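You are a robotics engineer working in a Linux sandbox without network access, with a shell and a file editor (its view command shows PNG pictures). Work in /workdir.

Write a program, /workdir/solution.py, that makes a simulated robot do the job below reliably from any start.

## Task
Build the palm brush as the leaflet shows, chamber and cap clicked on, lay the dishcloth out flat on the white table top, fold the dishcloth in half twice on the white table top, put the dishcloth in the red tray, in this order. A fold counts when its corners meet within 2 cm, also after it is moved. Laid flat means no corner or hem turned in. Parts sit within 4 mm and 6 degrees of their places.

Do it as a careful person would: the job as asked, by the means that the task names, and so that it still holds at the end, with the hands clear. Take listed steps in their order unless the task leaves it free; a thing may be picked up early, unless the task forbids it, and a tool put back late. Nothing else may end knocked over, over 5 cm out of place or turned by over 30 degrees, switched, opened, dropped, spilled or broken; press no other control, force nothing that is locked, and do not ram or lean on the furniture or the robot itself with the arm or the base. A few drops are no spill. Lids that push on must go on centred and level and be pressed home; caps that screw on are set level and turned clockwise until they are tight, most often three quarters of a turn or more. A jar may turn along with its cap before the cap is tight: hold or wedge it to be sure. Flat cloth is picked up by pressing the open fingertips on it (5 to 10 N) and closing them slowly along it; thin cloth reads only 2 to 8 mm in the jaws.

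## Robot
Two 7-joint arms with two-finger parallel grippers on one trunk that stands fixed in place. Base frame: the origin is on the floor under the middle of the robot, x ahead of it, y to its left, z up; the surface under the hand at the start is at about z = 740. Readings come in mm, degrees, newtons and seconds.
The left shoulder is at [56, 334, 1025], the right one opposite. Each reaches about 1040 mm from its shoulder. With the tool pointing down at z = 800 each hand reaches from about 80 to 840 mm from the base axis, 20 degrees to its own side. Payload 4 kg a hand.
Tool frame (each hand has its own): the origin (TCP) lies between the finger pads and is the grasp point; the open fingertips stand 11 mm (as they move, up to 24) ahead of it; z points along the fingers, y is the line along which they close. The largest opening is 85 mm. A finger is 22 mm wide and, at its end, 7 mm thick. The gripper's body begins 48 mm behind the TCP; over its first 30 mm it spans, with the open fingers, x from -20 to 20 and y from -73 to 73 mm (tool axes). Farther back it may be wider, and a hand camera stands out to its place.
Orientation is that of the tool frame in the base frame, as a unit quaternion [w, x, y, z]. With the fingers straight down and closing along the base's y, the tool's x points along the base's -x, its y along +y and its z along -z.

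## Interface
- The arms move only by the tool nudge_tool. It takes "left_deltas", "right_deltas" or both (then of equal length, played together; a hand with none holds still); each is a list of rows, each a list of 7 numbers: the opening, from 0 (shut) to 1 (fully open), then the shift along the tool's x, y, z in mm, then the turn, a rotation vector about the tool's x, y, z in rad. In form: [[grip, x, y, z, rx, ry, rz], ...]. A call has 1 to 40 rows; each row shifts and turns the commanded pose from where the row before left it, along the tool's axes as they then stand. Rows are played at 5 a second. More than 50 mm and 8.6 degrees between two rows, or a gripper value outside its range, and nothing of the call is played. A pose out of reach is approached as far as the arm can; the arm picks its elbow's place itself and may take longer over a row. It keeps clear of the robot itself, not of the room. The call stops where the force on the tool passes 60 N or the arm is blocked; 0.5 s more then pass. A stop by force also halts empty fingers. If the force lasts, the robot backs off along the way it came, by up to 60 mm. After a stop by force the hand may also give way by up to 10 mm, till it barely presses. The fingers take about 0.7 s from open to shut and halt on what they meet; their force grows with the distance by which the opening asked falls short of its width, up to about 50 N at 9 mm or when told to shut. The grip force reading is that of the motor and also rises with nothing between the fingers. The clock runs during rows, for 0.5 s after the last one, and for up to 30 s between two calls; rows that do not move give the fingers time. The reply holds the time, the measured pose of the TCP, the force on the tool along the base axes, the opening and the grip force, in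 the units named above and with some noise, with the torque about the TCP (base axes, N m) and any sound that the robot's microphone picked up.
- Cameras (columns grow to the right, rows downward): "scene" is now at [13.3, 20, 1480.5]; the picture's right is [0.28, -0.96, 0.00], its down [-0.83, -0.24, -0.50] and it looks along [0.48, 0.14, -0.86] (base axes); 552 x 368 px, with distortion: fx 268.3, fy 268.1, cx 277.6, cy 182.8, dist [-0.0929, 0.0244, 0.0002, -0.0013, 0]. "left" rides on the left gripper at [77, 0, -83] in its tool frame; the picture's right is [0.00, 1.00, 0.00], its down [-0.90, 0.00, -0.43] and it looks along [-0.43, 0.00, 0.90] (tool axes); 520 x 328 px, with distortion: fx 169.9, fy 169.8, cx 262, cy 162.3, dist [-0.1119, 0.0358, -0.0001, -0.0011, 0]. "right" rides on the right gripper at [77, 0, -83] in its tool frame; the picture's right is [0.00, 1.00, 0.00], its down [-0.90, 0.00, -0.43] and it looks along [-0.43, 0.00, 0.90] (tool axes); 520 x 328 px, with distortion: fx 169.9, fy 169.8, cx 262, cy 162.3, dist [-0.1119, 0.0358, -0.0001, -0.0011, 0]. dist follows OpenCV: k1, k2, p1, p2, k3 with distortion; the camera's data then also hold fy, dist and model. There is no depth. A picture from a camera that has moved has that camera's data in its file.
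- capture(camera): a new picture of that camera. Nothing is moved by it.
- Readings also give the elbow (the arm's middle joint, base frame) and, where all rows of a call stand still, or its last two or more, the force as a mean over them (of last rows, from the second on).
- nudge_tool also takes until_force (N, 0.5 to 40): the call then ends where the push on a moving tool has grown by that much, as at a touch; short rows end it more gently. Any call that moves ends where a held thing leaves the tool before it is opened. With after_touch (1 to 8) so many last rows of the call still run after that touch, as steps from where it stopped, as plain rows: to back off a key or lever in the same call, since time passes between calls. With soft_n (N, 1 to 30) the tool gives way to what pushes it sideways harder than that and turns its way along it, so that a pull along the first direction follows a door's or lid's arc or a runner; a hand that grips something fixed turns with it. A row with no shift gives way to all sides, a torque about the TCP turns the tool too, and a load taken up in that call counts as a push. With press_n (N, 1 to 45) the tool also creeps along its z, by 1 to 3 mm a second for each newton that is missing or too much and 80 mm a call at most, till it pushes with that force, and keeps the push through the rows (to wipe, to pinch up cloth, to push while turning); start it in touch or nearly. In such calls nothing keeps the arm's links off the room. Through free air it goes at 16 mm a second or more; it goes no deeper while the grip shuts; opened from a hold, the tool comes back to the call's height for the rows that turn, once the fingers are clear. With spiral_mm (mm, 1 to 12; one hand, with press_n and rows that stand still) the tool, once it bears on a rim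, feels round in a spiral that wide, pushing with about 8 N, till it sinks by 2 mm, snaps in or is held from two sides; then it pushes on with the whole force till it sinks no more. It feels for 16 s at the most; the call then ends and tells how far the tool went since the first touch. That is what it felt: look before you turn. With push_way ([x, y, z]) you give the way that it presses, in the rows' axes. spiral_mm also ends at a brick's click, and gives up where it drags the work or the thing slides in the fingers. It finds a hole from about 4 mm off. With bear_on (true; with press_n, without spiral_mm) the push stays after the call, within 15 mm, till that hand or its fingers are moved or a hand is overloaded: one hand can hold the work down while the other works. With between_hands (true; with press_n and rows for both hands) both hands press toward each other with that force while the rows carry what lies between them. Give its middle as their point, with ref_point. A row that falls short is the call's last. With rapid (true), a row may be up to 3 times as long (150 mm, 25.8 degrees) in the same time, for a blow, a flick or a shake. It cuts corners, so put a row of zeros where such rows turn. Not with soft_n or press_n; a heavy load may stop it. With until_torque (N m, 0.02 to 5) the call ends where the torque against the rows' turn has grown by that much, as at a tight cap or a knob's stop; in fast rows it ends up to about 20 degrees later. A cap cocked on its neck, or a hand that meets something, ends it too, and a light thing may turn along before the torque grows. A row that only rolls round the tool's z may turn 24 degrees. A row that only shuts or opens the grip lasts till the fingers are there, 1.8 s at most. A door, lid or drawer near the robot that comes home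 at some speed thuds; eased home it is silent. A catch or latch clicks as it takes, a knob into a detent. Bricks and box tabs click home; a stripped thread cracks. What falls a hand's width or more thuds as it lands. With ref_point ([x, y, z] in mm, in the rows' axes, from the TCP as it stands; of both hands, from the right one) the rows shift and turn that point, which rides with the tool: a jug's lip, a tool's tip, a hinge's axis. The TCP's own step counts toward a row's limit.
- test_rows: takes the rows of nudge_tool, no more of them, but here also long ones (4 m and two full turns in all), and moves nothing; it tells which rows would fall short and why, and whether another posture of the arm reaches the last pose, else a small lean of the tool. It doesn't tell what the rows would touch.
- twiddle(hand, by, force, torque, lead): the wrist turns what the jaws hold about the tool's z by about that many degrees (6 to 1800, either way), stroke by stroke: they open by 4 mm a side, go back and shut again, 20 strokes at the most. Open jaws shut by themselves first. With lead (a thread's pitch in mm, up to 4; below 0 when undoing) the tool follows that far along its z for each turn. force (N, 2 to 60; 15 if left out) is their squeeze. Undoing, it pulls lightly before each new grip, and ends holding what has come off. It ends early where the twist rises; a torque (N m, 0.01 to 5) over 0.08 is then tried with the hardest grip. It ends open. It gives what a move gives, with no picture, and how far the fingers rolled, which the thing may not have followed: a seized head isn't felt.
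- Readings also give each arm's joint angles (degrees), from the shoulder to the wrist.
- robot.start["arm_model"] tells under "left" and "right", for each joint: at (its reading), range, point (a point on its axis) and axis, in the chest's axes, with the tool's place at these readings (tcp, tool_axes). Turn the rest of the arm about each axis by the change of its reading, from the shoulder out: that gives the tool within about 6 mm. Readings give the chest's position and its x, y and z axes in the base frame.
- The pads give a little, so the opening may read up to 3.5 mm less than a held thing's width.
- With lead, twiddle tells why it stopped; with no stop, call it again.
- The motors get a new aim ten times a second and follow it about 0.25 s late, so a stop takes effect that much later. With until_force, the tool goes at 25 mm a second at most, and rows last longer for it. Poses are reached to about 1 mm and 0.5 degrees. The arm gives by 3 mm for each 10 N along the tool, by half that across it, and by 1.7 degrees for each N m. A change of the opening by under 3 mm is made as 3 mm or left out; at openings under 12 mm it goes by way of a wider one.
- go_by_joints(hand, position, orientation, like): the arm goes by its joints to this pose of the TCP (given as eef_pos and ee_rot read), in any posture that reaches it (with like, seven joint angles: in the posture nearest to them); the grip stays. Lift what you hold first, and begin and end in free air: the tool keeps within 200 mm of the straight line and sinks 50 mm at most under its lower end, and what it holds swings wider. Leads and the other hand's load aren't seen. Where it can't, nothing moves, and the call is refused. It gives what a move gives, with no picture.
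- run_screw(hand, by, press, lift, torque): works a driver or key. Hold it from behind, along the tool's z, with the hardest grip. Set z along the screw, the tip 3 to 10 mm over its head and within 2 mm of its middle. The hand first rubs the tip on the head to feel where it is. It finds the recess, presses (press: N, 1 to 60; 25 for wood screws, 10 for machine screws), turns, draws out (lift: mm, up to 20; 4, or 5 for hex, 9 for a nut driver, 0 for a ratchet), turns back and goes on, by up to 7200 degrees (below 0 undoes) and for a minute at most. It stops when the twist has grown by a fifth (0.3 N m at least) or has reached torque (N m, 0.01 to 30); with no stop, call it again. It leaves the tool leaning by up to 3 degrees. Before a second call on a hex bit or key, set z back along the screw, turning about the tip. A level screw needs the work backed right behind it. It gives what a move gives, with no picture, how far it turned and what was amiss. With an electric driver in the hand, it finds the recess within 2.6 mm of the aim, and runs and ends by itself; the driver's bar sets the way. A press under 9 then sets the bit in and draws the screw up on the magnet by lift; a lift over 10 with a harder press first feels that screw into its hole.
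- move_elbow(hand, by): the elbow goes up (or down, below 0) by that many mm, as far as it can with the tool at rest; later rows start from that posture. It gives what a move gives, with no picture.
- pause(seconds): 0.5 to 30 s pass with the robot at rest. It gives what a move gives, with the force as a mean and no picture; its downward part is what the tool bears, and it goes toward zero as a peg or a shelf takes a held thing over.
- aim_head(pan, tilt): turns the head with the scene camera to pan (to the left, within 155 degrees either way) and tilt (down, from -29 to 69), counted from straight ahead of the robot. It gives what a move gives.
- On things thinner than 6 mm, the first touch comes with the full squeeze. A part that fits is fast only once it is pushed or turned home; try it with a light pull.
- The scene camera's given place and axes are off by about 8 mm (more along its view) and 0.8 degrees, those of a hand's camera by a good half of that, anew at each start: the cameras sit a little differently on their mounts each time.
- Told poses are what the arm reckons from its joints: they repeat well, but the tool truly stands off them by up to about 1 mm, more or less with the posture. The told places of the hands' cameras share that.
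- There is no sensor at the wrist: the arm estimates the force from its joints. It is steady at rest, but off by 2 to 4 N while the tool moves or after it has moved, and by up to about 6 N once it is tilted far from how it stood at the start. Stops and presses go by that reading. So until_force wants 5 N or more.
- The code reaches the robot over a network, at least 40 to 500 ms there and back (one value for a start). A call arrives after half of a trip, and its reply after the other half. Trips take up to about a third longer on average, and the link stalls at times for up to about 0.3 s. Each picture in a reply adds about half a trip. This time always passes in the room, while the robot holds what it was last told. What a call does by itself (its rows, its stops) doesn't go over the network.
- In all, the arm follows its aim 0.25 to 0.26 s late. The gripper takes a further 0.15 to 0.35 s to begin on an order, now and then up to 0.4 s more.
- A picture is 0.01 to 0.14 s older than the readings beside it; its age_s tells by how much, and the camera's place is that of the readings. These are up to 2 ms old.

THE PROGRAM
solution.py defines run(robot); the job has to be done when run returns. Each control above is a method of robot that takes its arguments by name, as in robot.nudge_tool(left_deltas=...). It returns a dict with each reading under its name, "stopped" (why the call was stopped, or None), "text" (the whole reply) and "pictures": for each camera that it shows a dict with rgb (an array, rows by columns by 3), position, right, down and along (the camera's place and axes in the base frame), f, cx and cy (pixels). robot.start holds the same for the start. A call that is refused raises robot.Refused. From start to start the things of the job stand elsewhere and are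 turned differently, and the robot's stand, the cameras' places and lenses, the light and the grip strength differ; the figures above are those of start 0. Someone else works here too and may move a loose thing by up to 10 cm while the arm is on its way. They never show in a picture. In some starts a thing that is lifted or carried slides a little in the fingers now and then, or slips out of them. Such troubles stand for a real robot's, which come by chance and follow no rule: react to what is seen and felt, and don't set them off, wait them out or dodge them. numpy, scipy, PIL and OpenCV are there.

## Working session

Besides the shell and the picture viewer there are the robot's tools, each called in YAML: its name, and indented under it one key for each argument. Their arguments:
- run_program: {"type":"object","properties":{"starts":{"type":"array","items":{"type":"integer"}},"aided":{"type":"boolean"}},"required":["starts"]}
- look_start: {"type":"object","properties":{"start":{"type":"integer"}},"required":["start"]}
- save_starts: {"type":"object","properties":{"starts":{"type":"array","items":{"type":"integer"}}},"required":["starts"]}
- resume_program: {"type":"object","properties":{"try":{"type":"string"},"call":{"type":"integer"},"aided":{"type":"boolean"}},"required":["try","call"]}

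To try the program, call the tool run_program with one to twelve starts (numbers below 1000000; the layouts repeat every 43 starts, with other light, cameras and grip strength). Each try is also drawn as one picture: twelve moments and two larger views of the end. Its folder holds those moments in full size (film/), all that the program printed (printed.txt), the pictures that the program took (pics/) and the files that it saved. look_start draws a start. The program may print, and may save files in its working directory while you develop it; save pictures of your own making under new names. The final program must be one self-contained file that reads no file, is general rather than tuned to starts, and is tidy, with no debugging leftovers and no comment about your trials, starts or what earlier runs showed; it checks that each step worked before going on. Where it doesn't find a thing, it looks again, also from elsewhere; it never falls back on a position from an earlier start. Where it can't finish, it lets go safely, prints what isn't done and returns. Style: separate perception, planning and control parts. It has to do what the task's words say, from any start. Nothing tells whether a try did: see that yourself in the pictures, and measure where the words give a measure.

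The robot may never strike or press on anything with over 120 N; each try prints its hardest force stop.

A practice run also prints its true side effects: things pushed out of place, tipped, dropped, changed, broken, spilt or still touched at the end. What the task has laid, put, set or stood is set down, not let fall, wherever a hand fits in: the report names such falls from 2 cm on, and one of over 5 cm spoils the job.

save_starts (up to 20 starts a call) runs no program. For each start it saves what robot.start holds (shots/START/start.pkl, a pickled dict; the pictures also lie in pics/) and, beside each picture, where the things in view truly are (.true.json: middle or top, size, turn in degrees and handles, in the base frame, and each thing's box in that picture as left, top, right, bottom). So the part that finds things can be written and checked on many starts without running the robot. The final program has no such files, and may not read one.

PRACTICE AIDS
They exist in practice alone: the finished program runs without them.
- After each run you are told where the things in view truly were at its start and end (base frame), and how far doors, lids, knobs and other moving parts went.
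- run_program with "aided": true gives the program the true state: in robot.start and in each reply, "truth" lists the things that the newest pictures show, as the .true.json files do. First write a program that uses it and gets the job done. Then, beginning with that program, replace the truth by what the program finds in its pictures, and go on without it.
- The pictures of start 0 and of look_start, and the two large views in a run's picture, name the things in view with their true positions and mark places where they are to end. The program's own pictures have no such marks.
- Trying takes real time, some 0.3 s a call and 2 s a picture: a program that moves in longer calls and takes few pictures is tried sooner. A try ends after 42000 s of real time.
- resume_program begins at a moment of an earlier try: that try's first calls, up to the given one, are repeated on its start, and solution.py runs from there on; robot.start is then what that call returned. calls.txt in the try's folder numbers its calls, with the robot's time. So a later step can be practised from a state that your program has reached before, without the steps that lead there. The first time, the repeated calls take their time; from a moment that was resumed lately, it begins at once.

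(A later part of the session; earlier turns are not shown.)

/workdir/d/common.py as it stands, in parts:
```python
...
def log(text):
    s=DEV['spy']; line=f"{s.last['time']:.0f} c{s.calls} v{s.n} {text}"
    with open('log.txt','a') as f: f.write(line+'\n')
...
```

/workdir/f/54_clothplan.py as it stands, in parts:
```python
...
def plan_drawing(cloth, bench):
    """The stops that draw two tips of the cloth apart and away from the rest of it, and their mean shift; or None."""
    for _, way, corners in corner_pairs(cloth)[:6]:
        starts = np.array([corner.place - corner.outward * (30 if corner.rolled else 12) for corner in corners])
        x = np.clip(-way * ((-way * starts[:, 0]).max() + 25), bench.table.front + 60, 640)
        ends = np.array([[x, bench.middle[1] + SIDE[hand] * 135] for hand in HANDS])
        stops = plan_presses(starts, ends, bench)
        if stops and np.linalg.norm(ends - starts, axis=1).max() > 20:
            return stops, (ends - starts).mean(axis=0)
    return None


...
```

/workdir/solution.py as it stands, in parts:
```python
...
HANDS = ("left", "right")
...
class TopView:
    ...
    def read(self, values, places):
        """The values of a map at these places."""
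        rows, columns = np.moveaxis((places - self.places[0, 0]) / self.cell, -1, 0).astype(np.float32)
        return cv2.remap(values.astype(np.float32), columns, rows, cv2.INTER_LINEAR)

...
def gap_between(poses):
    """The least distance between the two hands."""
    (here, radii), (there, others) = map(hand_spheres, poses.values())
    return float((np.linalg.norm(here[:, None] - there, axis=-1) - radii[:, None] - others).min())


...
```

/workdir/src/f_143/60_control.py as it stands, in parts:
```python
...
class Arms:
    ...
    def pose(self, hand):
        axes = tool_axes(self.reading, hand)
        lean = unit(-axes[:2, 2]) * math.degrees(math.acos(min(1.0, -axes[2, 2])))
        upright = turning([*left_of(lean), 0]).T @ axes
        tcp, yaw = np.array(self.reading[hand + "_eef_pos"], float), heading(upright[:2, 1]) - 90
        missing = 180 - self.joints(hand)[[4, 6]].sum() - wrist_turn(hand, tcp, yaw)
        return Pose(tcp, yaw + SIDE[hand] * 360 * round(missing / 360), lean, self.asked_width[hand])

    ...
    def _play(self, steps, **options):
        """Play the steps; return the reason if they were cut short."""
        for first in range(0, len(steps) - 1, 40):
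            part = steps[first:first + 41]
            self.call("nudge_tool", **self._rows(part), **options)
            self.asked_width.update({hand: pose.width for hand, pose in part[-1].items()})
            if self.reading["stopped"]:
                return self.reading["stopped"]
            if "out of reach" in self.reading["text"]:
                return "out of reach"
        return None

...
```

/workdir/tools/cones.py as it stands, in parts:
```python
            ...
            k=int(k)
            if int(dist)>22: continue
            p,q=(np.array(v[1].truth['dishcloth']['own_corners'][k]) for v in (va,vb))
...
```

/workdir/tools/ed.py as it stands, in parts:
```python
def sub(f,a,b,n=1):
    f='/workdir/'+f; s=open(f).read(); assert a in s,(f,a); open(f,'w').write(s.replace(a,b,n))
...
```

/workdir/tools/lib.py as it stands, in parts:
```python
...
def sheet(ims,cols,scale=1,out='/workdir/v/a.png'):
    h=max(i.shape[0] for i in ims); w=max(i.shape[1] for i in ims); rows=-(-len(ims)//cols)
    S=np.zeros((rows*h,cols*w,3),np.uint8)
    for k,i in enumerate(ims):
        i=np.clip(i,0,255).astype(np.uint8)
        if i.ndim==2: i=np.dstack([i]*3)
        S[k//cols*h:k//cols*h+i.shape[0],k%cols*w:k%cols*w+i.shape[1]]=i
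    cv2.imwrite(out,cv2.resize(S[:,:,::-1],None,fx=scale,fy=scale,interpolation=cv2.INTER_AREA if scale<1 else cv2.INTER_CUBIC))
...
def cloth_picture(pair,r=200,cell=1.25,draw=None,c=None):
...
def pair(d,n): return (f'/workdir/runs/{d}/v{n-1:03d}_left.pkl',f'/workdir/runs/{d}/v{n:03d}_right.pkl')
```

run_program:
  starts: [180,94,137,51,177,134,91,204]
  aided: true

```text
start 180: the program ran to its end; ended at 361 s after 168 calls; force stops 0; side effects: none; picture: runs/158_start180/film.png
truly, at the start (base frame, mm): drip dish middle [572.0, 84.0, 756.0], turned 46.0 degrees; drain grid middle [724.0, 136.0, 748.0], turned 85.0 degrees; bristle head middle [627.0, -40.0, 758.0], turned -145.0 degrees; soap chamber middle [473.0, -97.0, 759.0], turned -10.0 degrees; push cap middle [602.0, 301.0, 750.0], turned -128.0 degrees; dishcloth middle [569.0, -280.0, 762.0], its own corners [[532.0, -222.0, 741.0], [527.0, -336.0, 746.0], [654.0, -329.0, 741.0], [658.0, -180.0, 754.0]], 25% lying open; white table top top [610.0, 150.0, 740.0], turned 90.0 degrees; set tray top [344.0, 89.0, 744.0], turned -94.0 degrees; sandal soap middle [455.0, 315.0, 749.0], turned -81.0 degrees; rose soap middle [370.0, 315.0, 749.0], turned -95.0 degrees; red tray middle [344.0, 89.0, 754.0], turned -94.0 degrees; sampler box right back ear middle [511.0, 414.0, 741.0], turned to 0.0 degrees (shut 90.0, open 0.0); sampler box right side middle [422.0, 414.0, 741.0], turned to -0.0 degrees (shut 90.0, open 0.0); sampler box right lid wing middle [598.0, 425.0, 741.0], turned to 0.0 degrees (shut 90.0, open 0.0); sampler box right front ear middle [332.0, 414.0, 741.0], turned to -0.0 degrees (shut 90.0, open 0.0); sampler box back wall middle [511.0, 520.0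, 741.0], turned to -0.0 degrees (shut 90.0, open 0.0)
truly, at the end (base frame, mm): drip dish middle [572.0, 84.0, 756.0], turned 46.0 degrees; drain grid middle [724.0, 136.0, 748.0], turned 85.0 degrees; bristle head middle [623.0, -23.0, 758.0], turned -155.0 degrees; push cap middle [602.0, 301.0, 750.0], turned -128.0 degrees; dishcloth middle [523.0, -203.0, 745.0], its own corners [[433.0, -58.0, 741.0], [367.0, -324.0, 746.0], [654.0, -355.0, 748.0], [665.0, -69.0, 743.0]], 91% lying open; white table top top [610.0, 150.0, 740.0], turned 90.0 degrees; set tray top [343.0, 95.0, 744.0], turned -94.0 degrees; sampler box left side middle [422.0, 626.0, 741.0], turned to -0.0 degrees (shut 90.0, open 0.0); sampler box left front ear middle [332.0, 626.0, 741.0], turned to -0.0 degrees (shut 90.0, open 0.0); sampler box middle [422.0, 520.0, 741.0], turned -90.0 degrees; sampler box front wall middle [333.0, 520.0, 741.0], turned to -0.0 degrees (shut 90.0, open 0.0); neem soap middle [415.0, 725.0, 749.0], turned -88.0 degrees; sampler box wall top middle [305.0, 520.0, 741.0], turned to -0.0 degrees (shut 90.0, open 0.0); sampler box left back ear middle [511.0, 626.0, 741.0], turned to 0.0 degrees (shut 90.0, open 0.0); lemon soap middle [330.0, 725.0, 749.0], turned -102.0 degrees; sampler box inner wall middle [277.0, 520.0, 741.0], turned to -0.0 degrees (shut 90.0, open 0.0)
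truly, parts that move: sampler box right back ear turns from 90 (shut) to 0 (open) degrees: 0 at the start, 0 to 0 on the way, 0 at the end; sampler box right side turns from 90 (shut) to 0 (open) degrees: -0 at the start, -0 to -0 on the way, -0 at the end; sampler box right lid wing turns from 90 (shut) to 0 (open) degrees: 0 at the start, 0 to 0 on the way, 0 at the end; sampler box right front ear turns from 90 (shut) to 0 (open) degrees: -0 at the start, -0 to -0 on the way, -0 at the end; sampler box back wall turns from 90 (shut) to 0 (open) degrees: -0 at the start, -0 to -0 on the way, -0 at the end; sampler box left side turns from 90 (shut) to 0 (open) degrees: -0 at the start, -0 to -0 on the way, -0 at the end; sampler box left front ear turns from 90 (shut) to 0 (open) degrees: -0 at the start, -0 to -0 on the way, -0 at the end; sampler box front wall turns from 90 (shut) to 0 (open) degrees: -0 at the start, -0 to -0 on the way, -0 at the end

start 94: the program ran to its end; ended at 393 s after 185 calls; force stops 0; side effects: none; picture: runs/158_start94/film.png
truly, at the start (base frame, mm): drip dish middle [572.0, 84.0, 756.0], turned 46.0 degrees; drain grid middle [724.0, 136.0, 748.0], turned 85.0 degrees; bristle head middle [627.0, -40.0, 758.0], turned -145.0 degrees; soap chamber middle [473.0, -97.0, 759.0], turned -10.0 degrees; push cap middle [602.0, 301.0, 750.0], turned -128.0 degrees; dishcloth middle [569.0, -280.0, 762.0], its own corners [[532.0, -222.0, 741.0], [527.0, -336.0, 746.0], [654.0, -329.0, 741.0], [658.0, -180.0, 754.0]], 25% lying open; white table top top [610.0, 150.0, 740.0], turned 90.0 degrees; set tray top [344.0, 89.0, 744.0], turned -94.0 degrees; sandal soap middle [455.0, 315.0, 749.0],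 turned -81.0 degrees; rose soap middle [370.0, 315.0, 749.0], turned -95.0 degrees; red tray middle [344.0, 89.0, 754.0], turned -94.0 degrees; sampler box right back ear middle [511.0, 414.0, 741.0], turned to 0.0 degrees (shut 90.0, open 0.0); sampler box right side middle [422.0, 414.0, 741.0], turned to -0.0 degrees (shut 90.0, open 0.0); sampler box right lid wing middle [598.0, 425.0, 741.0], turned to 0.0 degrees (shut 90.0, open 0.0); sampler box right front ear middle [332.0, 414.0, 741.0], turned to -0.0 degrees (shut 90.0, open 0.0); sampler box back wall middle [511.0, 520.0, 741.0], turned to -0.0 degrees (shut 90.0, open 0.0)
truly, at the end (base frame, mm): drip dish middle [572.0, 84.0, 756.0], turned 46.0 degrees; drain grid middle [724.0, 136.0, 748.0], turned 85.0 degrees; bristle head middle [628.0, -24.0, 758.0], turned -130.0 degrees; soap chamber middle [470.0, -93.0, 759.0], turned -17.0 degrees; push cap middle [602.0, 301.0, 750.0], turned -128.0 degrees; dishcloth middle [505.0, -219.0, 744.0], its own corners [[397.0, -63.0, 741.0], [348.0, -352.0, 741.0], [644.0, -368.0, 748.0], [645.0, -79.0, 744.0]], 93% lying open; white table top top [610.0, 150.0, 740.0], turned 90.0 degrees; set tray top [344.0, 89.0, 744.0], turned -94.0 degrees; sampler box left side middle [422.0, 626.0, 741.0], turned to -0.0 degrees (shut 90.0, open 0.0); sampler box left front ear middle [332.0, 626.0, 741.0], turned to -0.0 degrees (shut 90.0, open 0.0); sampler box middle [422.0, 520.0, 741.0], turned -90.0 degrees; sampler box front wall middle [333.0, 520.0, 741.0], turned to -0.0 degrees (shut 90.0, open 0.0); neem soap middle [415.0, 725.0, 749.0], turned -88.0 degrees; sampler box wall top middle [305.0, 520.0, 741.0], turned to -0.0 degrees (shut 90.0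, open 0.0); lemon soap middle [330.0, 725.0, 749.0], turned -102.0 degrees; sampler box left back ear middle [511.0, 626.0, 741.0], turned to 0.0 degrees (shut 90.0, open 0.0)
truly, parts that move: sampler box right back ear turns from 90 (shut) to 0 (open) degrees: 0 at the start, 0 to 0 on the way, 0 at the end; sampler box right side turns from 90 (shut) to 0 (open) degrees: -0 at the start, -0 to -0 on the way, -0 at the end; sampler box right lid wing turns from 90 (shut) to 0 (open) degrees: 0 at the start, 0 to 0 on the way, 0 at the end; sampler box right front ear turns from 90 (shut) to 0 (open) degrees: -0 at the start, -0 to -0 on the way, -0 at the end; sampler box back wall turns from 90 (shut) to 0 (open) degrees: -0 at the start, -0 to -0 on the way, -0 at the end; sampler box left side turns from 90 (shut) to 0 (open) degrees: -0 at the start, -0 to -0 on the way, -0 at the end; sampler box left front ear turns from 90 (shut) to 0 (open) degrees: -0 at the start, -0 to -0 on the way, -0 at the end; sampler box front wall turns from 90 (shut) to 0 (open) degrees: -0 at the start, -0 to -0 on the way, -0 at the end

start 137: the program ran to its end; ended at 512 s after 222 calls; force stops 0; side effects: none; picture: runs/158_start137/film.png
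truly, at the start (base frame, mm): drip dish middle [572.0, 84.0, 756.0], turned 46.0 degrees; drain grid middle [724.0, 136.0, 748.0], turned 85.0 degrees; bristle head middle [627.0, -40.0, 758.0], turned -145.0 degrees; soap chamber middle [473.0, -97.0, 759.0], turned -10.0 degrees; push cap middle [602.0, 301.0, 750.0], turned -128.0 degrees; dishcloth middle [569.0, -280.0, 762.0], its own corners [[532.0, -222.0, 741.0], [527.0, -336.0, 746.0], [654.0, -329.0, 741.0], [658.0, -180.0, 754.0]], 25% lying open; white table top top [610.0, 150.0, 740.0], turned 90.0 degrees; set tray top [344.0, 89.0, 744.0], turned -94.0 degrees; sandal soap middle [455.0, 315.0, 749.0], turned -81.0 degrees; red tray middle [344.0, 89.0, 754.0], turned -94.0 degrees; rose soap middle [370.0, 315.0, 749.0], turned -95.0 degrees; sampler box right side middle [422.0, 414.0, 741.0], turned to -0.0 degrees (shut 90.0, open 0.0); sampler box right front ear middle [332.0, 414.0, 741.0], turned to -0.0 degrees (shut 90.0, open 0.0); sampler box right back ear middle [511.0, 414.0, 741.0], turned to 0.0 degrees (shut 90.0, open 0.0)
truly, at the end (base frame, mm): drip dish middle [572.0, 84.0, 756.0], turned 46.0 degrees; drain grid middle [724.0, 136.0, 748.0], turned 85.0 degrees; bristle head middle [626.0, -36.0, 758.0], turned -140.0 degrees; soap chamber middle [473.0, -97.0, 759.0], turned -10.0 degrees; push cap middle [602.0, 301.0, 750.0], turned -128.0 degrees; dishcloth middle [504.0, -223.0, 744.0], its own corners [[387.0, -69.0, 741.0], [349.0, -363.0, 741.0], [644.0, -368.0, 748.0], [644.0, -76.0, 747.0]], 95% lying open; white table top top [610.0, 150.0, 740.0], turned 90.0 degrees; set tray top [344.0, 89.0, 744.0], turned -94.0 degrees; sampler box left side middle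 [422.0, 626.0, 741.0], turned to -0.0 degrees (shut 90.0, open 0.0); sampler box left front ear middle [332.0, 626.0, 741.0], turned to -0.0 degrees (shut 90.0, open 0.0); sampler box middle [422.0, 520.0, 741.0], turned -90.0 degrees; sampler box front wall middle [333.0, 520.0, 741.0], turned to -0.0 degrees (shut 90.0, open 0.0); neem soap middle [415.0, 725.0, 749.0], turned -88.0 degrees; sampler box wall top middle [305.0, 520.0, 741.0], turned to -0.0 degrees (shut 90.0, open 0.0); lemon soap middle [330.0, 725.0, 749.0], turned -102.0 degrees; sampler box left back ear middle [511.0, 626.0, 741.0], turned to 0.0 degrees (shut 90.0, open 0.0)
truly, parts that move: sampler box right side turns from 90 (shut) to 0 (open) degrees: -0 at the start, -0 to -0 on the way, -0 at the end; sampler box right front ear turns from 90 (shut) to 0 (open) degrees: -0 at the start, -0 to -0 on the way, -0 at the end; sampler box right back ear turns from 90 (shut) to 0 (open) degrees: 0 at the start, 0 to 0 on the way, 0 at the end; sampler box left side turns from 90 (shut) to 0 (open) degrees: -0 at the start, -0 to -0 on the way, -0 at the end; sampler box left front ear turns from 90 (shut) to 0 (open) degrees: -0 at the start, -0 to -0 on the way, -0 at the end; sampler box front wall turns from 90 (shut) to 0 (open) degrees: -0 at the start, -0 to -0 on the way, -0 at the end; sampler box wall top turns from 90 (shut) to 0 (open) degrees: -0 at the start, -0 to -0 on the way, -0 at the end; sampler box left back ear turns from 90 (shut) to 0 (open) degrees: 0 at the start, 0 to 0 on the way, 0 at the end

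start 51: the program ran to its end; ended at 393 s after 190 calls; force stops 0; side effects: none; picture: runs/158_start51/film.png
truly, at the start (base frame, mm): drip dish middle [572.0, 84.0, 756.0], turned 46.0 degrees; drain grid middle [724.0, 136.0, 748.0], turned 85.0 degrees; bristle head middle [627.0, -40.0, 758.0], turned -145.0 degrees; soap chamber middle [473.0, -97.0, 759.0], turned -10.0 degrees; push cap middle [602.0, 301.0, 750.0], turned -128.0 degrees; dishcloth middle [569.0, -280.0, 762.0], its own corners [[532.0, -222.0, 741.0], [527.0, -336.0, 746.0], [654.0, -329.0, 741.0], [658.0, -180.0, 754.0]], 25% lying open; white table top top [610.0, 150.0, 740.0], turned 90.0 degrees; set tray top [344.0, 89.0, 744.0], turned -94.0 degrees; sandal soap middle [455.0, 315.0, 749.0], turned -81.0 degrees; rose soap middle [370.0, 315.0, 749.0], turned -95.0 degrees; red tray middle [344.0, 89.0, 754.0], turned -94.0 degrees; sampler box right back ear middle [511.0, 414.0, 741.0], turned to 0.0 degrees (shut 90.0, open 0.0); sampler box right side middle [422.0, 414.0, 741.0], turned to -0.0 degrees (shut 90.0, open 0.0); sampler box right lid wing middle [598.0, 425.0, 741.0], turned to 0.0 degrees (shut 90.0, open 0.0); sampler box right front ear middle [332.0, 414.0, 741.0], turned to -0.0 degrees (shut 90.0, open 0.0); sampler box back wall middle [511.0, 520.0, 741.0], turned to -0.0 degrees (shut 90.0, open 0.0)
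truly, at the end (base frame, mm): drip dish middle [572.0, 84.0, 756.0], turned 46.0 degrees; drain grid middle [724.0, 136.0, 748.0], turned 85.0 degrees; bristle head middle [627.0, -40.0, 758.0], turned -145.0 degrees; soap chamber middle [523.0, -65.0, 759.0], turned -15.0 degrees; push cap middle [602.0, 301.0, 750.0], turned -128.0 degrees; dishcloth middle [520.0, -220.0, 743.0], its own corners [[602.0, -75.0, 741.0], [615.0, -365.0, 741.0], [484.0, -365.0, 752.0], [512.0, -91.0, 751.0]], 63% lying open; white table top top [610.0, 150.0, 740.0], turned 90.0 degrees; set tray top [344.0, 89.0, 744.0], turned -94.0 degrees; sampler box left side middle [422.0, 626.0, 741.0], turned to -0.0 degrees (shut 90.0, open 0.0); sampler box left front ear middle [332.0, 626.0, 741.0], turned to -0.0 degrees (shut 90.0, open 0.0); sampler box middle [422.0, 520.0, 741.0], turned -90.0 degrees; sampler box front wall middle [333.0, 520.0, 741.0], turned to -0.0 degrees (shut 90.0, open 0.0); neem soap middle [415.0, 725.0, 749.0], turned -88.0 degrees; sampler box wall top middle [305.0, 520.0, 741.0], turned to -0.0 degrees (shut 90.0, open 0.0); sampler box left back ear middle [511.0, 626.0, 741.0], turned to 0.0 degrees (shut 90.0, open 0.0); lemon soap middle [330.0, 725.0, 749.0], turned -102.0 degrees
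truly, parts that move: sampler box right back ear turns from 90 (shut) to 0 (open) degrees: 0 at the start, 0 to 0 on the way, 0 at the end; sampler box right side turns from 90 (shut) to 0 (open) degrees: -0 at the start, -0 to -0 on the way, -0 at the end; sampler box right lid wing turns from 90 (shut) to 0 (open) degrees: 0 at the start, 0 to 0 on the way, 0 at the end; sampler box right front ear turns from 90 (shut) to 0 (open) degrees: -0 at the start, -0 to -0 on the way, -0 at the end; sampler box back wall turns from 90 (shut) to 0 (open) degrees: -0 at the start, -0 to -0 on the way, -0 at the end; sampler box left side turns from 90 (shut) to 0 (open) degrees: -0 at the start, -0 to -0 on the way, -0 at the end; sampler box left front ear turns from 90 (shut) to 0 (open) degrees: -0 at the start, -0 to -0 on the way, -0 at the end; sampler box front wall turns from 90 (shut) to 0 (open) degrees: -0 at the start, -0 to -0 on the way, -0 at the end

start 177: the program ran to its end; ended at 247 s after 109 calls; force stops 0; side effects: none; picture: runs/158_start177/film.png
truly, at the start (base frame, mm): drip dish middle [553.0, 116.0, 756.0], turned -100.0 degrees; drain grid middle [591.0, 211.0, 748.0], turned -179.0 degrees; bristle head middle [672.0, 175.0, 758.0], turned -65.0 degrees; soap chamber middle [582.0, 7.0, 759.0], turned 68.0 degrees; push cap middle [537.0, 334.0, 750.0], turned -26.0 degrees; dishcloth middle [536.0, -181.0, 761.0], its own corners [[492.0, -155.0, 741.0], [514.0, -250.0, 744.0], [612.0, -215.0, 741.0], [598.0, -60.0, 754.0]], 26% lying open; white table top top [610.0, 250.0, 740.0], turned 90.0 degrees; set tray top [354.0, 182.0, 744.0], turned -86.0 degrees; sandal soap middle [455.0, 415.0, 749.0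], turned -81.0 degrees; sampler box right back ear middle [511.0, 514.0, 741.0], turned to 0.0 degrees (shut 90.0, open 0.0); red tray middle [354.0, 182.0, 754.0], turned -86.0 degrees; rose soap middle [370.0, 415.0, 749.0], turned -95.0 degrees; sampler box right side middle [422.0, 514.0, 741.0], turned to -0.0 degrees (shut 90.0, open 0.0); sampler box right lid wing middle [598.0, 525.0, 741.0], turned to 0.0 degrees (shut 90.0, open 0.0); sampler box right front ear middle [332.0, 514.0, 741.0], turned to -0.0 degrees (shut 90.0, open 0.0); sampler box back wall middle [511.0, 620.0, 741.0], turned to -0.0 degrees (shut 90.0, open 0.0)
truly, at the end (base frame, mm): drip dish middle [553.0, 116.0, 756.0], turned -100.0 degrees; drain grid middle [591.0, 211.0, 748.0], turned -179.0 degrees; bristle head middle [672.0, 175.0, 758.0], turned -65.0 degrees; soap chamber middle [582.0, 7.0, 759.0], turned 68.0 degrees; push cap middle [537.0, 334.0, 750.0], turned -26.0 degrees; dishcloth middle [500.0, -199.0, 741.0], its own corners [[364.0, -39.0, 741.0], [342.0, -335.0, 743.0], [634.0, -355.0, 751.0], [658.0, -61.0, 747.0]], 100% lying open; white table top top [610.0, 250.0, 740.0], turned 90.0 degrees; set tray top [354.0, 182.0, 744.0], turned -86.0 degrees; sampler box middle [422.0, 620.0, 741.0], turned -90.0 degrees; sampler box front wall middle [333.0, 620.0, 741.0], turned to -0.0 degrees (shut 90.0, open 0.0); sampler box wall top middle [305.0, 620.0, 741.0], turned to -0.0 degrees (shut 90.0, open 0.0); sampler box right side middle [422.0, 514.0, 741.0], turned to -0.0 degrees (shut 90.0, open 0.0); sampler box right front ear middle [332.0, 514.0, 741.0], turned to -0.0 degrees (shut 90.0, open 0.0); sampler box inner wall middle [277.0, 620.0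, 741.0], turned to -0.0 degrees (shut 90.0, open 0.0); sampler box back wall middle [511.0, 620.0, 741.0], turned to -0.0 degrees (shut 90.0, open 0.0); sampler box left side middle [422.0, 726.0, 741.0], turned to -0.0 degrees (shut 90.0, open 0.0)
truly, parts that move: sampler box right back ear turns from 90 (shut) to 0 (open) degrees: 0 at the start, 0 to 0 on the way, 0 at the end; sampler box right side turns from 90 (shut) to 0 (open) degrees: -0 at the start, -0 to -0 on the way, -0 at the end; sampler box right lid wing turns from 90 (shut) to 0 (open) degrees: 0 at the start, 0 to 0 on the way, 0 at the end; sampler box right front ear turns from 90 (shut) to 0 (open) degrees: -0 at the start, -0 to -0 on the way, -0 at the end; sampler box back wall turns from 90 (shut) to 0 (open) degrees: -0 at the start, -0 to -0 on the way, -0 at the end; sampler box front wall turns from 90 (shut) to 0 (open) degrees: -0 at the start, -0 to -0 on the way, -0 at the end; sampler box wall top turns from 90 (shut) to 0 (open) degrees: -0 at the start, -0 to -0 on the way, -0 at the end; sampler box inner wall turns from 90 (shut) to 0 (open) degrees: -0 at the start, -0 to -0 on the way, -0 at the end

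start 134: the program ran to its end; ended at 263 s after 110 calls; force stops 0; side effects: none; picture: runs/158_start134/film.png
truly, at the start (base frame, mm): drip dish middle [553.0, 116.0, 756.0], turned -100.0 degrees; drain grid middle [591.0, 211.0, 748.0], turned -179.0 degrees; bristle head middle [672.0, 175.0, 758.0], turned -65.0 degrees; soap chamber middle [582.0, 7.0, 759.0], turned 68.0 degrees; push cap middle [537.0, 334.0, 750.0], turned -26.0 degrees; dishcloth middle [536.0, -181.0, 761.0], its own corners [[492.0, -155.0, 741.0], [514.0, -250.0, 744.0], [612.0, -215.0, 741.0], [598.0, -60.0, 754.0]], 26% lying open; white table top top [610.0, 250.0, 740.0], turned 90.0 degrees; set tray top [354.0, 182.0, 744.0], turned -86.0 degrees; sandal soap middle [455.0, 415.0, 749.0], turned -81.0 degrees; red tray middle [354.0, 182.0, 754.0], turned -86.0 degrees; rose soap middle [370.0, 415.0, 749.0], turned -95.0 degrees; sampler box right side middle [422.0, 514.0, 741.0], turned to -0.0 degrees (shut 90.0, open 0.0); sampler box right back ear middle [511.0, 514.0, 741.0], turned to 0.0 degrees (shut 90.0, open 0.0); sampler box right front ear middle [332.0, 514.0, 741.0], turned to -0.0 degrees (shut 90.0, open 0.0); sampler box right lid wing middle [598.0, 525.0, 741.0], turned to 0.0 degrees (shut 90.0, open 0.0); brush leaflet middle [827.0, 183.0, 873.0], turned -91.0 degrees
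truly, at the end (base frame, mm): drip dish middle [553.0, 116.0, 756.0], turned -100.0 degrees; drain grid middle [591.0, 211.0, 748.0], turned -179.0 degrees; bristle head middle [672.0, 175.0, 758.0], turned -65.0 degrees; soap chamber middle [582.0, 7.0, 759.0], turned 68.0 degrees; push cap middle [537.0, 334.0, 750.0], turned -26.0 degrees; dishcloth middle [501.0, -212.0, 742.0], its own corners [[369.0, -373.0, 746.0], [658.0, -347.0, 742.0], [636.0, -56.0, 750.0], [342.0, -79.0, 745.0]], 98% lying open; white table top top [610.0, 250.0, 740.0], turned 90.0 degrees; set tray top [354.0, 182.0, 744.0], turned -86.0 degrees; sampler box middle [422.0, 620.0, 741.0], turned -90.0 degrees; sampler box front wall middle [333.0, 620.0, 741.0], turned to -0.0 degrees (shut 90.0, open 0.0); sampler box wall top middle [305.0, 620.0, 741.0], turned to -0.0 degrees (shut 90.0, open 0.0); sampler box right side middle [422.0, 514.0, 741.0], turned to -0.0 degrees (shut 90.0, open 0.0); sampler box right front ear middle [332.0, 514.0, 741.0], turned to -0.0 degrees (shut 90.0, open 0.0); sampler box inner wall middle [277.0, 620.0, 741.0], turned to -0.0 degrees (shut 90.0, open 0.0); sampler box back wall middle [511.0, 620.0, 741.0], turned to -0.0 degrees (shut 90.0, open 0.0); sampler box left side middle [422.0, 726.0, 741.0], turned to -0.0 degrees (shut 90.0, open 0.0)
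truly, parts that move: sampler box right side turns from 90 (shut) to 0 (open) degrees: -0 at the start, -0 to -0 on the way, -0 at the end; sampler box right back ear turns from 90 (shut) to 0 (open) degrees: 0 at the start, 0 to 0 on the way, 0 at the end; sampler box right front ear turns from 90 (shut) to 0 (open) degrees: -0 at the start, -0 to -0 on the way, -0 at the end; sampler box right lid wing turns from 90 (shut) to 0 (open) degrees: 0 at the start, 0 to 0 on the way, 0 at the end; sampler box front wall turns from 90 (shut) to 0 (open) degrees: -0 at the start, -0 to -0 on the way, -0 at the end; sampler box wall top turns from 90 (shut) to 0 (open) degrees: -0 at the start, -0 to -0 on the way, -0 at the end; sampler box inner wall turns from 90 (shut) to 0 (open) degrees: -0 at the start, -0 to -0 on the way, -0 at the end; sampler box back wall turns from 90 (shut) to 0 (open) degrees: -0 at the start, -0 to -0 on the way, -0 at the end

start 91: the program ran to its end; ended at 191 s after 90 calls; force stops 0; side effects: none; picture: runs/158_start91/film.png
truly, at the start (base frame, mm): drip dish middle [553.0, 116.0, 756.0], turned -101.0 degrees; drain grid middle [591.0, 211.0, 748.0], turned -179.0 degrees; bristle head middle [672.0, 175.0, 758.0], turned -65.0 degrees; soap chamber middle [583.0, 7.0, 759.0], turned 68.0 degrees; push cap middle [537.0, 334.0, 750.0], turned -26.0 degrees; dishcloth middle [536.0, -182.0, 761.0], its own corners [[492.0, -155.0, 741.0], [514.0, -251.0, 744.0], [612.0, -216.0, 741.0], [598.0, -61.0, 754.0]], 26% lying open; white table top top [610.0, 250.0, 740.0], turned 90.0 degrees; set tray top [354.0, 182.0, 744.0], turned -86.0 degrees; sandal soap middle [455.0, 415.0, 749.0], turned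 -81.0 degrees; rose soap middle [370.0, 415.0, 749.0], turned -95.0 degrees; sampler box right back ear middle [511.0, 514.0, 741.0], turned to 0.0 degrees (shut 90.0, open 0.0); red tray middle [354.0, 182.0, 754.0], turned -86.0 degrees; sampler box right side middle [422.0, 514.0, 741.0], turned to -0.0 degrees (shut 90.0, open 0.0); sampler box right lid wing middle [598.0, 525.0, 741.0], turned to 0.0 degrees (shut 90.0, open 0.0); sampler box right front ear middle [332.0, 514.0, 741.0], turned to -0.0 degrees (shut 90.0, open 0.0); sampler box back wall middle [512.0, 620.0, 741.0], turned to -0.0 degrees (shut 90.0, open 0.0)
truly, at the end (base frame, mm): drip dish middle [553.0, 116.0, 756.0], turned -101.0 degrees; drain grid middle [591.0, 211.0, 748.0], turned -179.0 degrees; bristle head middle [672.0, 175.0, 758.0], turned -65.0 degrees; soap chamber middle [583.0, 7.0, 759.0], turned 68.0 degrees; push cap middle [537.0, 334.0, 750.0], turned -26.0 degrees; dishcloth middle [492.0, -222.0, 741.0], its own corners [[368.0, -61.0, 741.0], [324.0, -348.0, 742.0], [613.0, -386.0, 747.0], [656.0, -95.0, 742.0]], 97% lying open; white table top top [610.0, 250.0, 740.0], turned 90.0 degrees; set tray top [354.0, 182.0, 744.0], turned -86.0 degrees; sampler box middle [422.0, 620.0, 741.0], turned -90.0 degrees; sampler box front wall middle [333.0, 620.0, 741.0], turned to -0.0 degrees (shut 90.0, open 0.0); sampler box wall top middle [305.0, 620.0, 741.0], turned to -0.0 degrees (shut 90.0, open 0.0); sampler box right side middle [422.0, 514.0, 741.0], turned to -0.0 degrees (shut 90.0, open 0.0); sampler box right front ear middle [332.0, 514.0, 741.0], turned to -0.0 degrees (shut 90.0, open 0.0); sampler box inner wall middle [278.0, 620.0, 741.0],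 turned to -0.0 degrees (shut 90.0, open 0.0); sampler box back wall middle [512.0, 620.0, 741.0], turned to -0.0 degrees (shut 90.0, open 0.0); sampler box left side middle [422.0, 726.0, 741.0], turned to -0.0 degrees (shut 90.0, open 0.0)
truly, parts that move: sampler box right back ear turns from 90 (shut) to 0 (open) degrees: 0 at the start, 0 to 0 on the way, 0 at the end; sampler box right side turns from 90 (shut) to 0 (open) degrees: -0 at the start, -0 to -0 on the way, -0 at the end; sampler box right lid wing turns from 90 (shut) to 0 (open) degrees: 0 at the start, 0 to 0 on the way, 0 at the end; sampler box right front ear turns from 90 (shut) to 0 (open) degrees: -0 at the start, -0 to -0 on the way, -0 at the end; sampler box back wall turns from 90 (shut) to 0 (open) degrees: -0 at the start, -0 to -0 on the way, -0 at the end; sampler box front wall turns from 90 (shut) to 0 (open) degrees: -0 at the start, -0 to -0 on the way, -0 at the end; sampler box wall top turns from 90 (shut) to 0 (open) degrees: -0 at the start, -0 to -0 on the way, -0 at the end; sampler box inner wall turns from 90 (shut) to 0 (open) degrees: -0 at the start, -0 to -0 on the way, -0 at the end

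start 204: the program ran to its end; ended at 275 s after 121 calls; force stops 0; side effects: none; picture: runs/158_start204/film.png
truly, at the start (base frame, mm): drip dish middle [617.0, 73.0, 756.0], turned 9.0 degrees; drain grid middle [570.0, 192.0, 748.0], turned -81.0 degrees; bristle head middle [654.0, 310.0, 758.0], turned 176.0 degrees; soap chamber middle [686.0, 416.0, 759.0], turned -136.0 degrees; push cap middle [766.0, 151.0, 750.0], turned 159.0 degrees; dishcloth middle [622.0, -170.0, 760.0], its own corners [[603.0, -132.0, 741.0], [578.0, -220.0, 741.0], [694.0, -279.0, 741.0], [724.0, -73.0, 745.0]], 29% lying open; white table top top [660.0, 250.0, 740.0], turned 90.0 degrees; set tray top [395.0, 193.0, 744.0], turned -81.0 degrees; sandal soap middle [505.0, 415.0, 749.0], turned -81.0 degrees; rose soap middle [420.0, 415.0, 749.0], turned -95.0 degrees; red tray middle [395.0, 193.0, 754.0], turned -81.0 degrees; sampler box right side middle [472.0, 514.0, 741.0], turned to -0.0 degrees (shut 90.0, open 0.0); sampler box right front ear middle [382.0, 514.0, 741.0], turned to -0.0 degrees (shut 90.0, open 0.0); sampler box right back ear middle [561.0, 514.0, 741.0], turned to 0.0 degrees (shut 90.0, open 0.0); sampler box right lid wing middle [648.0, 525.0, 741.0], turned to 0.0 degrees (shut 90.0, open 0.0); sampler box middle [472.0, 620.0, 741.0], turned -90.0 degrees
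truly, at the end (base frame, mm): drip dish middle [617.0, 73.0, 756.0], turned 9.0 degrees; drain grid middle [570.0, 192.0, 748.0], turned -81.0 degrees; bristle head middle [654.0, 310.0, 758.0], turned 176.0 degrees; soap chamber middle [686.0, 416.0, 759.0], turned -136.0 degrees; push cap middle [766.0, 151.0, 750.0], turned 159.0 degrees; dishcloth middle [496.0, -210.0, 741.0], its own corners [[368.0, -50.0, 741.0], [329.0, -336.0, 741.0], [621.0, -374.0, 744.0], [661.0, -81.0, 741.0]], 97% lying open; white table top top [660.0, 250.0, 740.0], turned 90.0 degrees; set tray top [395.0, 193.0, 744.0], turned -81.0 degrees; sampler box front wall middle [383.0, 620.0, 741.0], turned to -0.0 degrees (shut 90.0, open 0.0); sampler box wall top middle [355.0, 620.0, 741.0], turned to -0.0 degrees (shut 90.0, open 0.0); sampler box inner wall middle [328.0, 620.0, 741.0], turned to -0.0 degrees (shut 90.0, open 0.0); sampler box middle [472.0, 620.0, 741.0], turned -90.0 degrees; sampler box right front ear middle [382.0, 514.0, 741.0], turned to -0.0 degrees (shut 90.0, open 0.0); sampler box right side middle [472.0, 514.0, 741.0], turned to -0.0 degrees (shut 90.0, open 0.0); sampler box left front ear middle [382.0, 726.0, 741.0], turned to -0.0 degrees (shut 90.0, open 0.0); sampler box left side middle [472.0, 726.0, 741.0], turned to -0.0 degrees (shut 90.0, open 0.0)
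truly, parts that move: sampler box right side turns from 90 (shut) to 0 (open) degrees: -0 at the start, -0 to -0 on the way, -0 at the end; sampler box right front ear turns from 90 (shut) to 0 (open) degrees: -0 at the start, -0 to -0 on the way, -0 at the end; sampler box right back ear turns from 90 (shut) to 0 (open) degrees: 0 at the start, 0 to 0 on the way, 0 at the end; sampler box right lid wing turns from 90 (shut) to 0 (open) degrees: 0 at the start, 0 to 0 on the way, 0 at the end; sampler box front wall turns from 90 (shut) to 0 (open) degrees: -0 at the start, -0 to -0 on the way, -0 at the end; sampler box wall top turns from 90 (shut) to 0 (open) degrees: -0 at the start, -0 to -0 on the way, -0 at the end; sampler box inner wall turns from 90 (shut) to 0 (open) degrees: -0 at the start, -0 to -0 on the way, -0 at the end; sampler box left front ear turns from 90 (shut) to 0 (open) degrees: -0 at the start, -0 to -0 on the way, -0 at the end
```

```bash
cd /workdir && sed -i "s/1\[3-5\]?_start/'+sys.argv[1]+'_start/; s/if not any('BRUSH' in l for l in L): continue/pass/" /tmp/p.py && cp /tmp/p.py tools/cones.py && python tools/cones.py 158 | awk '$7>108'; for f in runs/158_*/log.txt; do echo $f $(grep -o "SEEN [0-9.]*\|held" $f | tr '\n' ' ' | sed 's/SEEN //g'); grep SEEN $f | tail -1 | cut -c1-150; done
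```

```text
158_start180 24 c0 d21 z32 turn 109 q0.45 depth 8 -> -9 
runs/158_start134/log.txt 0.26 0.4 0.47 held 0.67 held 0.96 0.98 0.98
258 c109 v30 SEEN 0.98 top 11 sides [295,290,291,294] z [6,2,10,5] | a0.98 [294,293,294,290] [2,2,0,7] fold_once
runs/158_start137/log.txt 0.27 0.44 0.7 held 0.89 held 0.93 0.93 held 0.92 held 0.94 0.93 held 0.94 held 0.93 held 0.93 held 0.95
507 c221 v42 SEEN 0.95 top 51 sides [257,296,295,292] z [1,1,8,7] | a0.94 [301,277,285,296] [5,5,12,1] smooth
runs/158_start177/log.txt 0.26 0.46 0.69 held 0.89 held 0.96 0.99 1.0
241 c108 v30 SEEN 1.0 top 11 sides [294,296,292,295] z [1,3,11,7] | a1.00 [302,295,295,295] [2,1,7,3] fold_once
runs/158_start180/log.txt 0.28 0.45 0.71 held 0.91 0.92 0.93 held 0.92 held 0.94 0.92 0.9 0.89 held 0.92 0.91
356 c167 v42 SEEN 0.91 top 44 sides [232,274,288,286] z [1,6,8,3] | a0.91 [303,270,260,291] [6,15,16,2] spread
runs/158_start204/log.txt 0.31 held 0.5 held 0.91 held 0.95 0.98 0.97
270 c120 v28 SEEN 0.97 top 8 sides [294,288,294,295] z [1,1,4,1] | a0.96 [294,295,289,293] [0,5,8,2] fold_once
runs/158_start51/log.txt 0.27 0.44 0.7 held 0.93 0.95 0.94 held 0.91 0.92 held 0.93 0.93 0.94 held 0.62 0.63
389 c189 v44 SEEN 0.63 top 17 sides [91,290,131,275] z [1,1,12,11] | a0.63 [288,185,284,206] [1,1,0,12] spread
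runs/158_start91/log.txt 0.3 0.54 0.67 held 0.97 0.99 0.97
186 c89 v28 SEEN 0.97 top 10 sides [290,290,291,294] z [1,2,7,2] | a0.96 [293,293,292,290] [2,6,8,2] fold_once
runs/158_start94/log.txt 0.28 0.42 0.68 held 0.86 0.91 0.91 held 0.91 0.95 0.95 held 0.93 held 0.91 held 0.92 0.93
389 c184 v42 SEEN 0.93 top 49 sides [248,293,296,289] z [1,1,8,4] | a0.91 [301,279,280,296] [5,7,14,4] spread
```

```bash
cd /workdir && sed -i 's/int(dist)>22/int(dist)>45/' tools/cones.py && python tools/cones.py 158 | awk '$7>104'; cat > /tmp/q.py <<'E'
import sys; sys.path.insert(0,'/workdir/tools')
from lib import *
ims=[]
for d in ('158_start180','158_start94','158_start134','158_start177','158_start204'):
    ns=[int(l.split()[2][1:]) for l in open(f'runs/{d}/log.txt') if 'SEEN' in l][:4]
    for n in ns: ims.append(cloth_picture(pair(d,n),185,1.7))
sheet(ims,8)
E
python /tmp/q.py; grep -h "take\|draw" runs/158_start204/log.txt runs/158_start134/log.txt | cut -c1-100
```

```text
158_start134 18 c3 d29 z15 turn 129 q0.45 depth 1 -> 8 ***
158_start134 18 c0 d38 z1 turn 113 q0.45 depth 11 -> 17 
158_start137 18 c3 d37 z17 turn 128 q0.45 depth -6 -> -2 
158_start137 20 c3 d31 z11 turn 136 q0.45 depth -2 -> -2 
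158_start177 18 c3 d36 z15 turn 125 q0.45 depth -6 -> 4 
158_start177 20 c3 d25 z10 turn 114 q0.45 depth 4 -> -2 
158_start180 18 c3 d30 z19 turn 133 q0.45 depth 0 -> -2 
158_start180 20 c3 d31 z8 turn 127 q0.45 depth -2 -> -5 
158_start180 24 c0 d21 z32 turn 109 q0.45 depth 8 -> -9 
158_start51 18 c3 d41 z14 turn 123 q0.45 depth -11 -> -4 
158_start51 20 c3 d30 z2 turn 127 q0.45 depth -4 -> -3 
158_start51 42 c0 d23 z1 turn 109 q0.45 depth 2 -> 1 
158_start51 42 c1 d9 z1 turn 107 q0.48 depth 2 -> 1 
158_start91 18 c3 d27 z20 turn 142 q0.45 depth 3 -> -0 
158_start94 18 c3 d37 z18 turn 126 q0.45 depth -7 -> -1 
158_start94 20 c3 d28 z13 turn 138 q0.45 depth -1 -> -3 
158_start94 30 c0 d10 z45 turn 108 q0.45 depth 8 -> -10 
83 c38 v18    take c0 d72 deep c2 d1 shal way 1
139 c62 v20    take c3 d0 deep c2 d8 shal way -1
186 c81 v22    take c3 d4 deep c2 d8 shal way -1
258 c113 v26    draw c3 d53 [9 7] c1 d53 [-9 -7] True
89 c39 v18    draw c3 d29 [-149   20] c0 d38 [ -25 -164] True
106 c46 v20    draw c3 d86 [17 67] c0 d43 [-35  12] True
120 c53 v22    take c3 d100 shal c0 d58 deep way 1
178 c74 v24    take c2 d6 shal c1 d3 deep way -1
```

View /workdir/v/a.png

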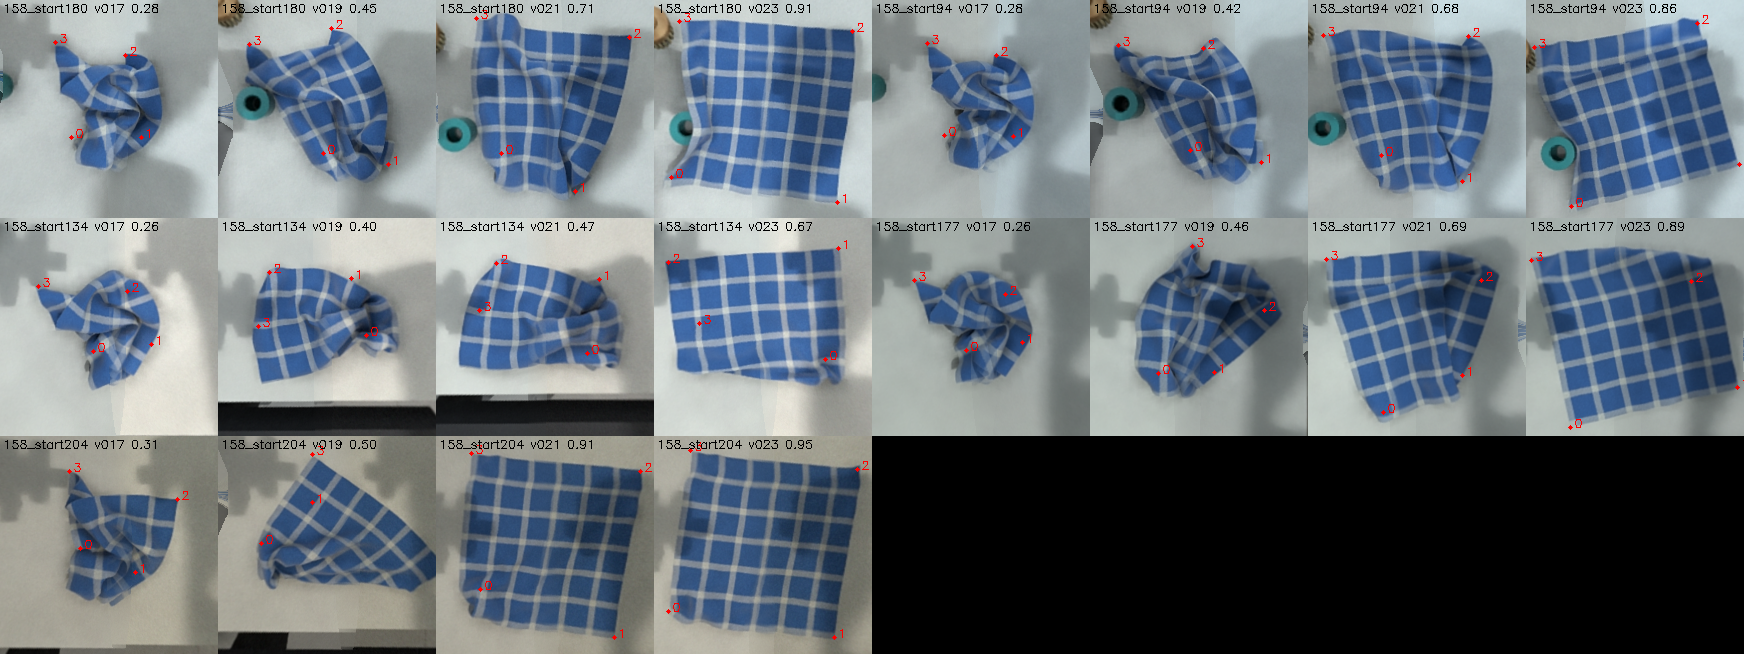

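```bash
cd /workdir && python - <<'E'
import sys; sys.path.insert(0,'tools')
from ed import *
sub('f/60_control.py','''        """Play the steps; return the reason if they were cut short."""
''','''        """Play the steps; return the reason if they were cut short."""
        now = {hand: self.pose(hand) for hand in HANDS}
        if min(gap_between({**now, **stop}) for stop in steps) < min(gap_between(now), 0) - 8:
            return "the hands would meet"
''')
sub('f/54_clothplan.py','''    """The stops that draw two tips of the cloth apart and away from the rest of it, and their mean shift; or None."""
''','''    """The stops that draw two tips of the cloth apart and away from the rest of it, and their mean shift; or None.

    A rolled tip is pressed farther in, since its raised point would be creased under.
    """
''')
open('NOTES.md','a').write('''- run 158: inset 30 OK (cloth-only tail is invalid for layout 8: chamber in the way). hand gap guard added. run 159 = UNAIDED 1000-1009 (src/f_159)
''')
E
./mk; awk 'length>120{print FILENAME": "FNR}' f/*.py; python - <<'E'
import re,ast,collections
s=open('/workdir/solution.py').read(); t=ast.parse(s)
names=[n.name for n in ast.walk(t) if isinstance(n,(ast.FunctionDef,ast.ClassDef))]+[x.id for n in t.body if isinstance(n,ast.Assign) for x in ast.walk(n.targets[0]) if isinstance(x,ast.Name)]+[a.asname or a.name for n in t.body if isinstance(n,(ast.Import,ast.ImportFrom)) for a in n.names]
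c=collections.Counter(re.findall(r'\w+',s)); print([n for n in names if c[n]<2])
for f in ast.walk(t):
    if isinstance(f,ast.FunctionDef):
        st={n.id for n in ast.walk(f) if isinstance(n,ast.Name) and isinstance(n.ctx,ast.Store)}|{a.arg for a in f.args.args}
        ld={n.id for n in ast.walk(f) if isinstance(n,ast.Name) and isinstance(n.ctx,ast.Load)}
        u=st-ld-{'_'}
        if u: print(f.name,u)
E
cp -r f src/f_159; cat > tools/judge.py <<'E'
import sys,glob,re
for f in sorted(glob.glob(f'/workdir/runs/{sys.argv[1]}_start*/printed.txt')):
    L=[l.strip() for l in open(f) if l.strip() and 'is in place' not in l]
    print(f.split('/')[3],' | '.join(x[:110] for x in L))
E
```

```text
['TRAY_FLOOR_Z']
patches {'self', 'count'}
```

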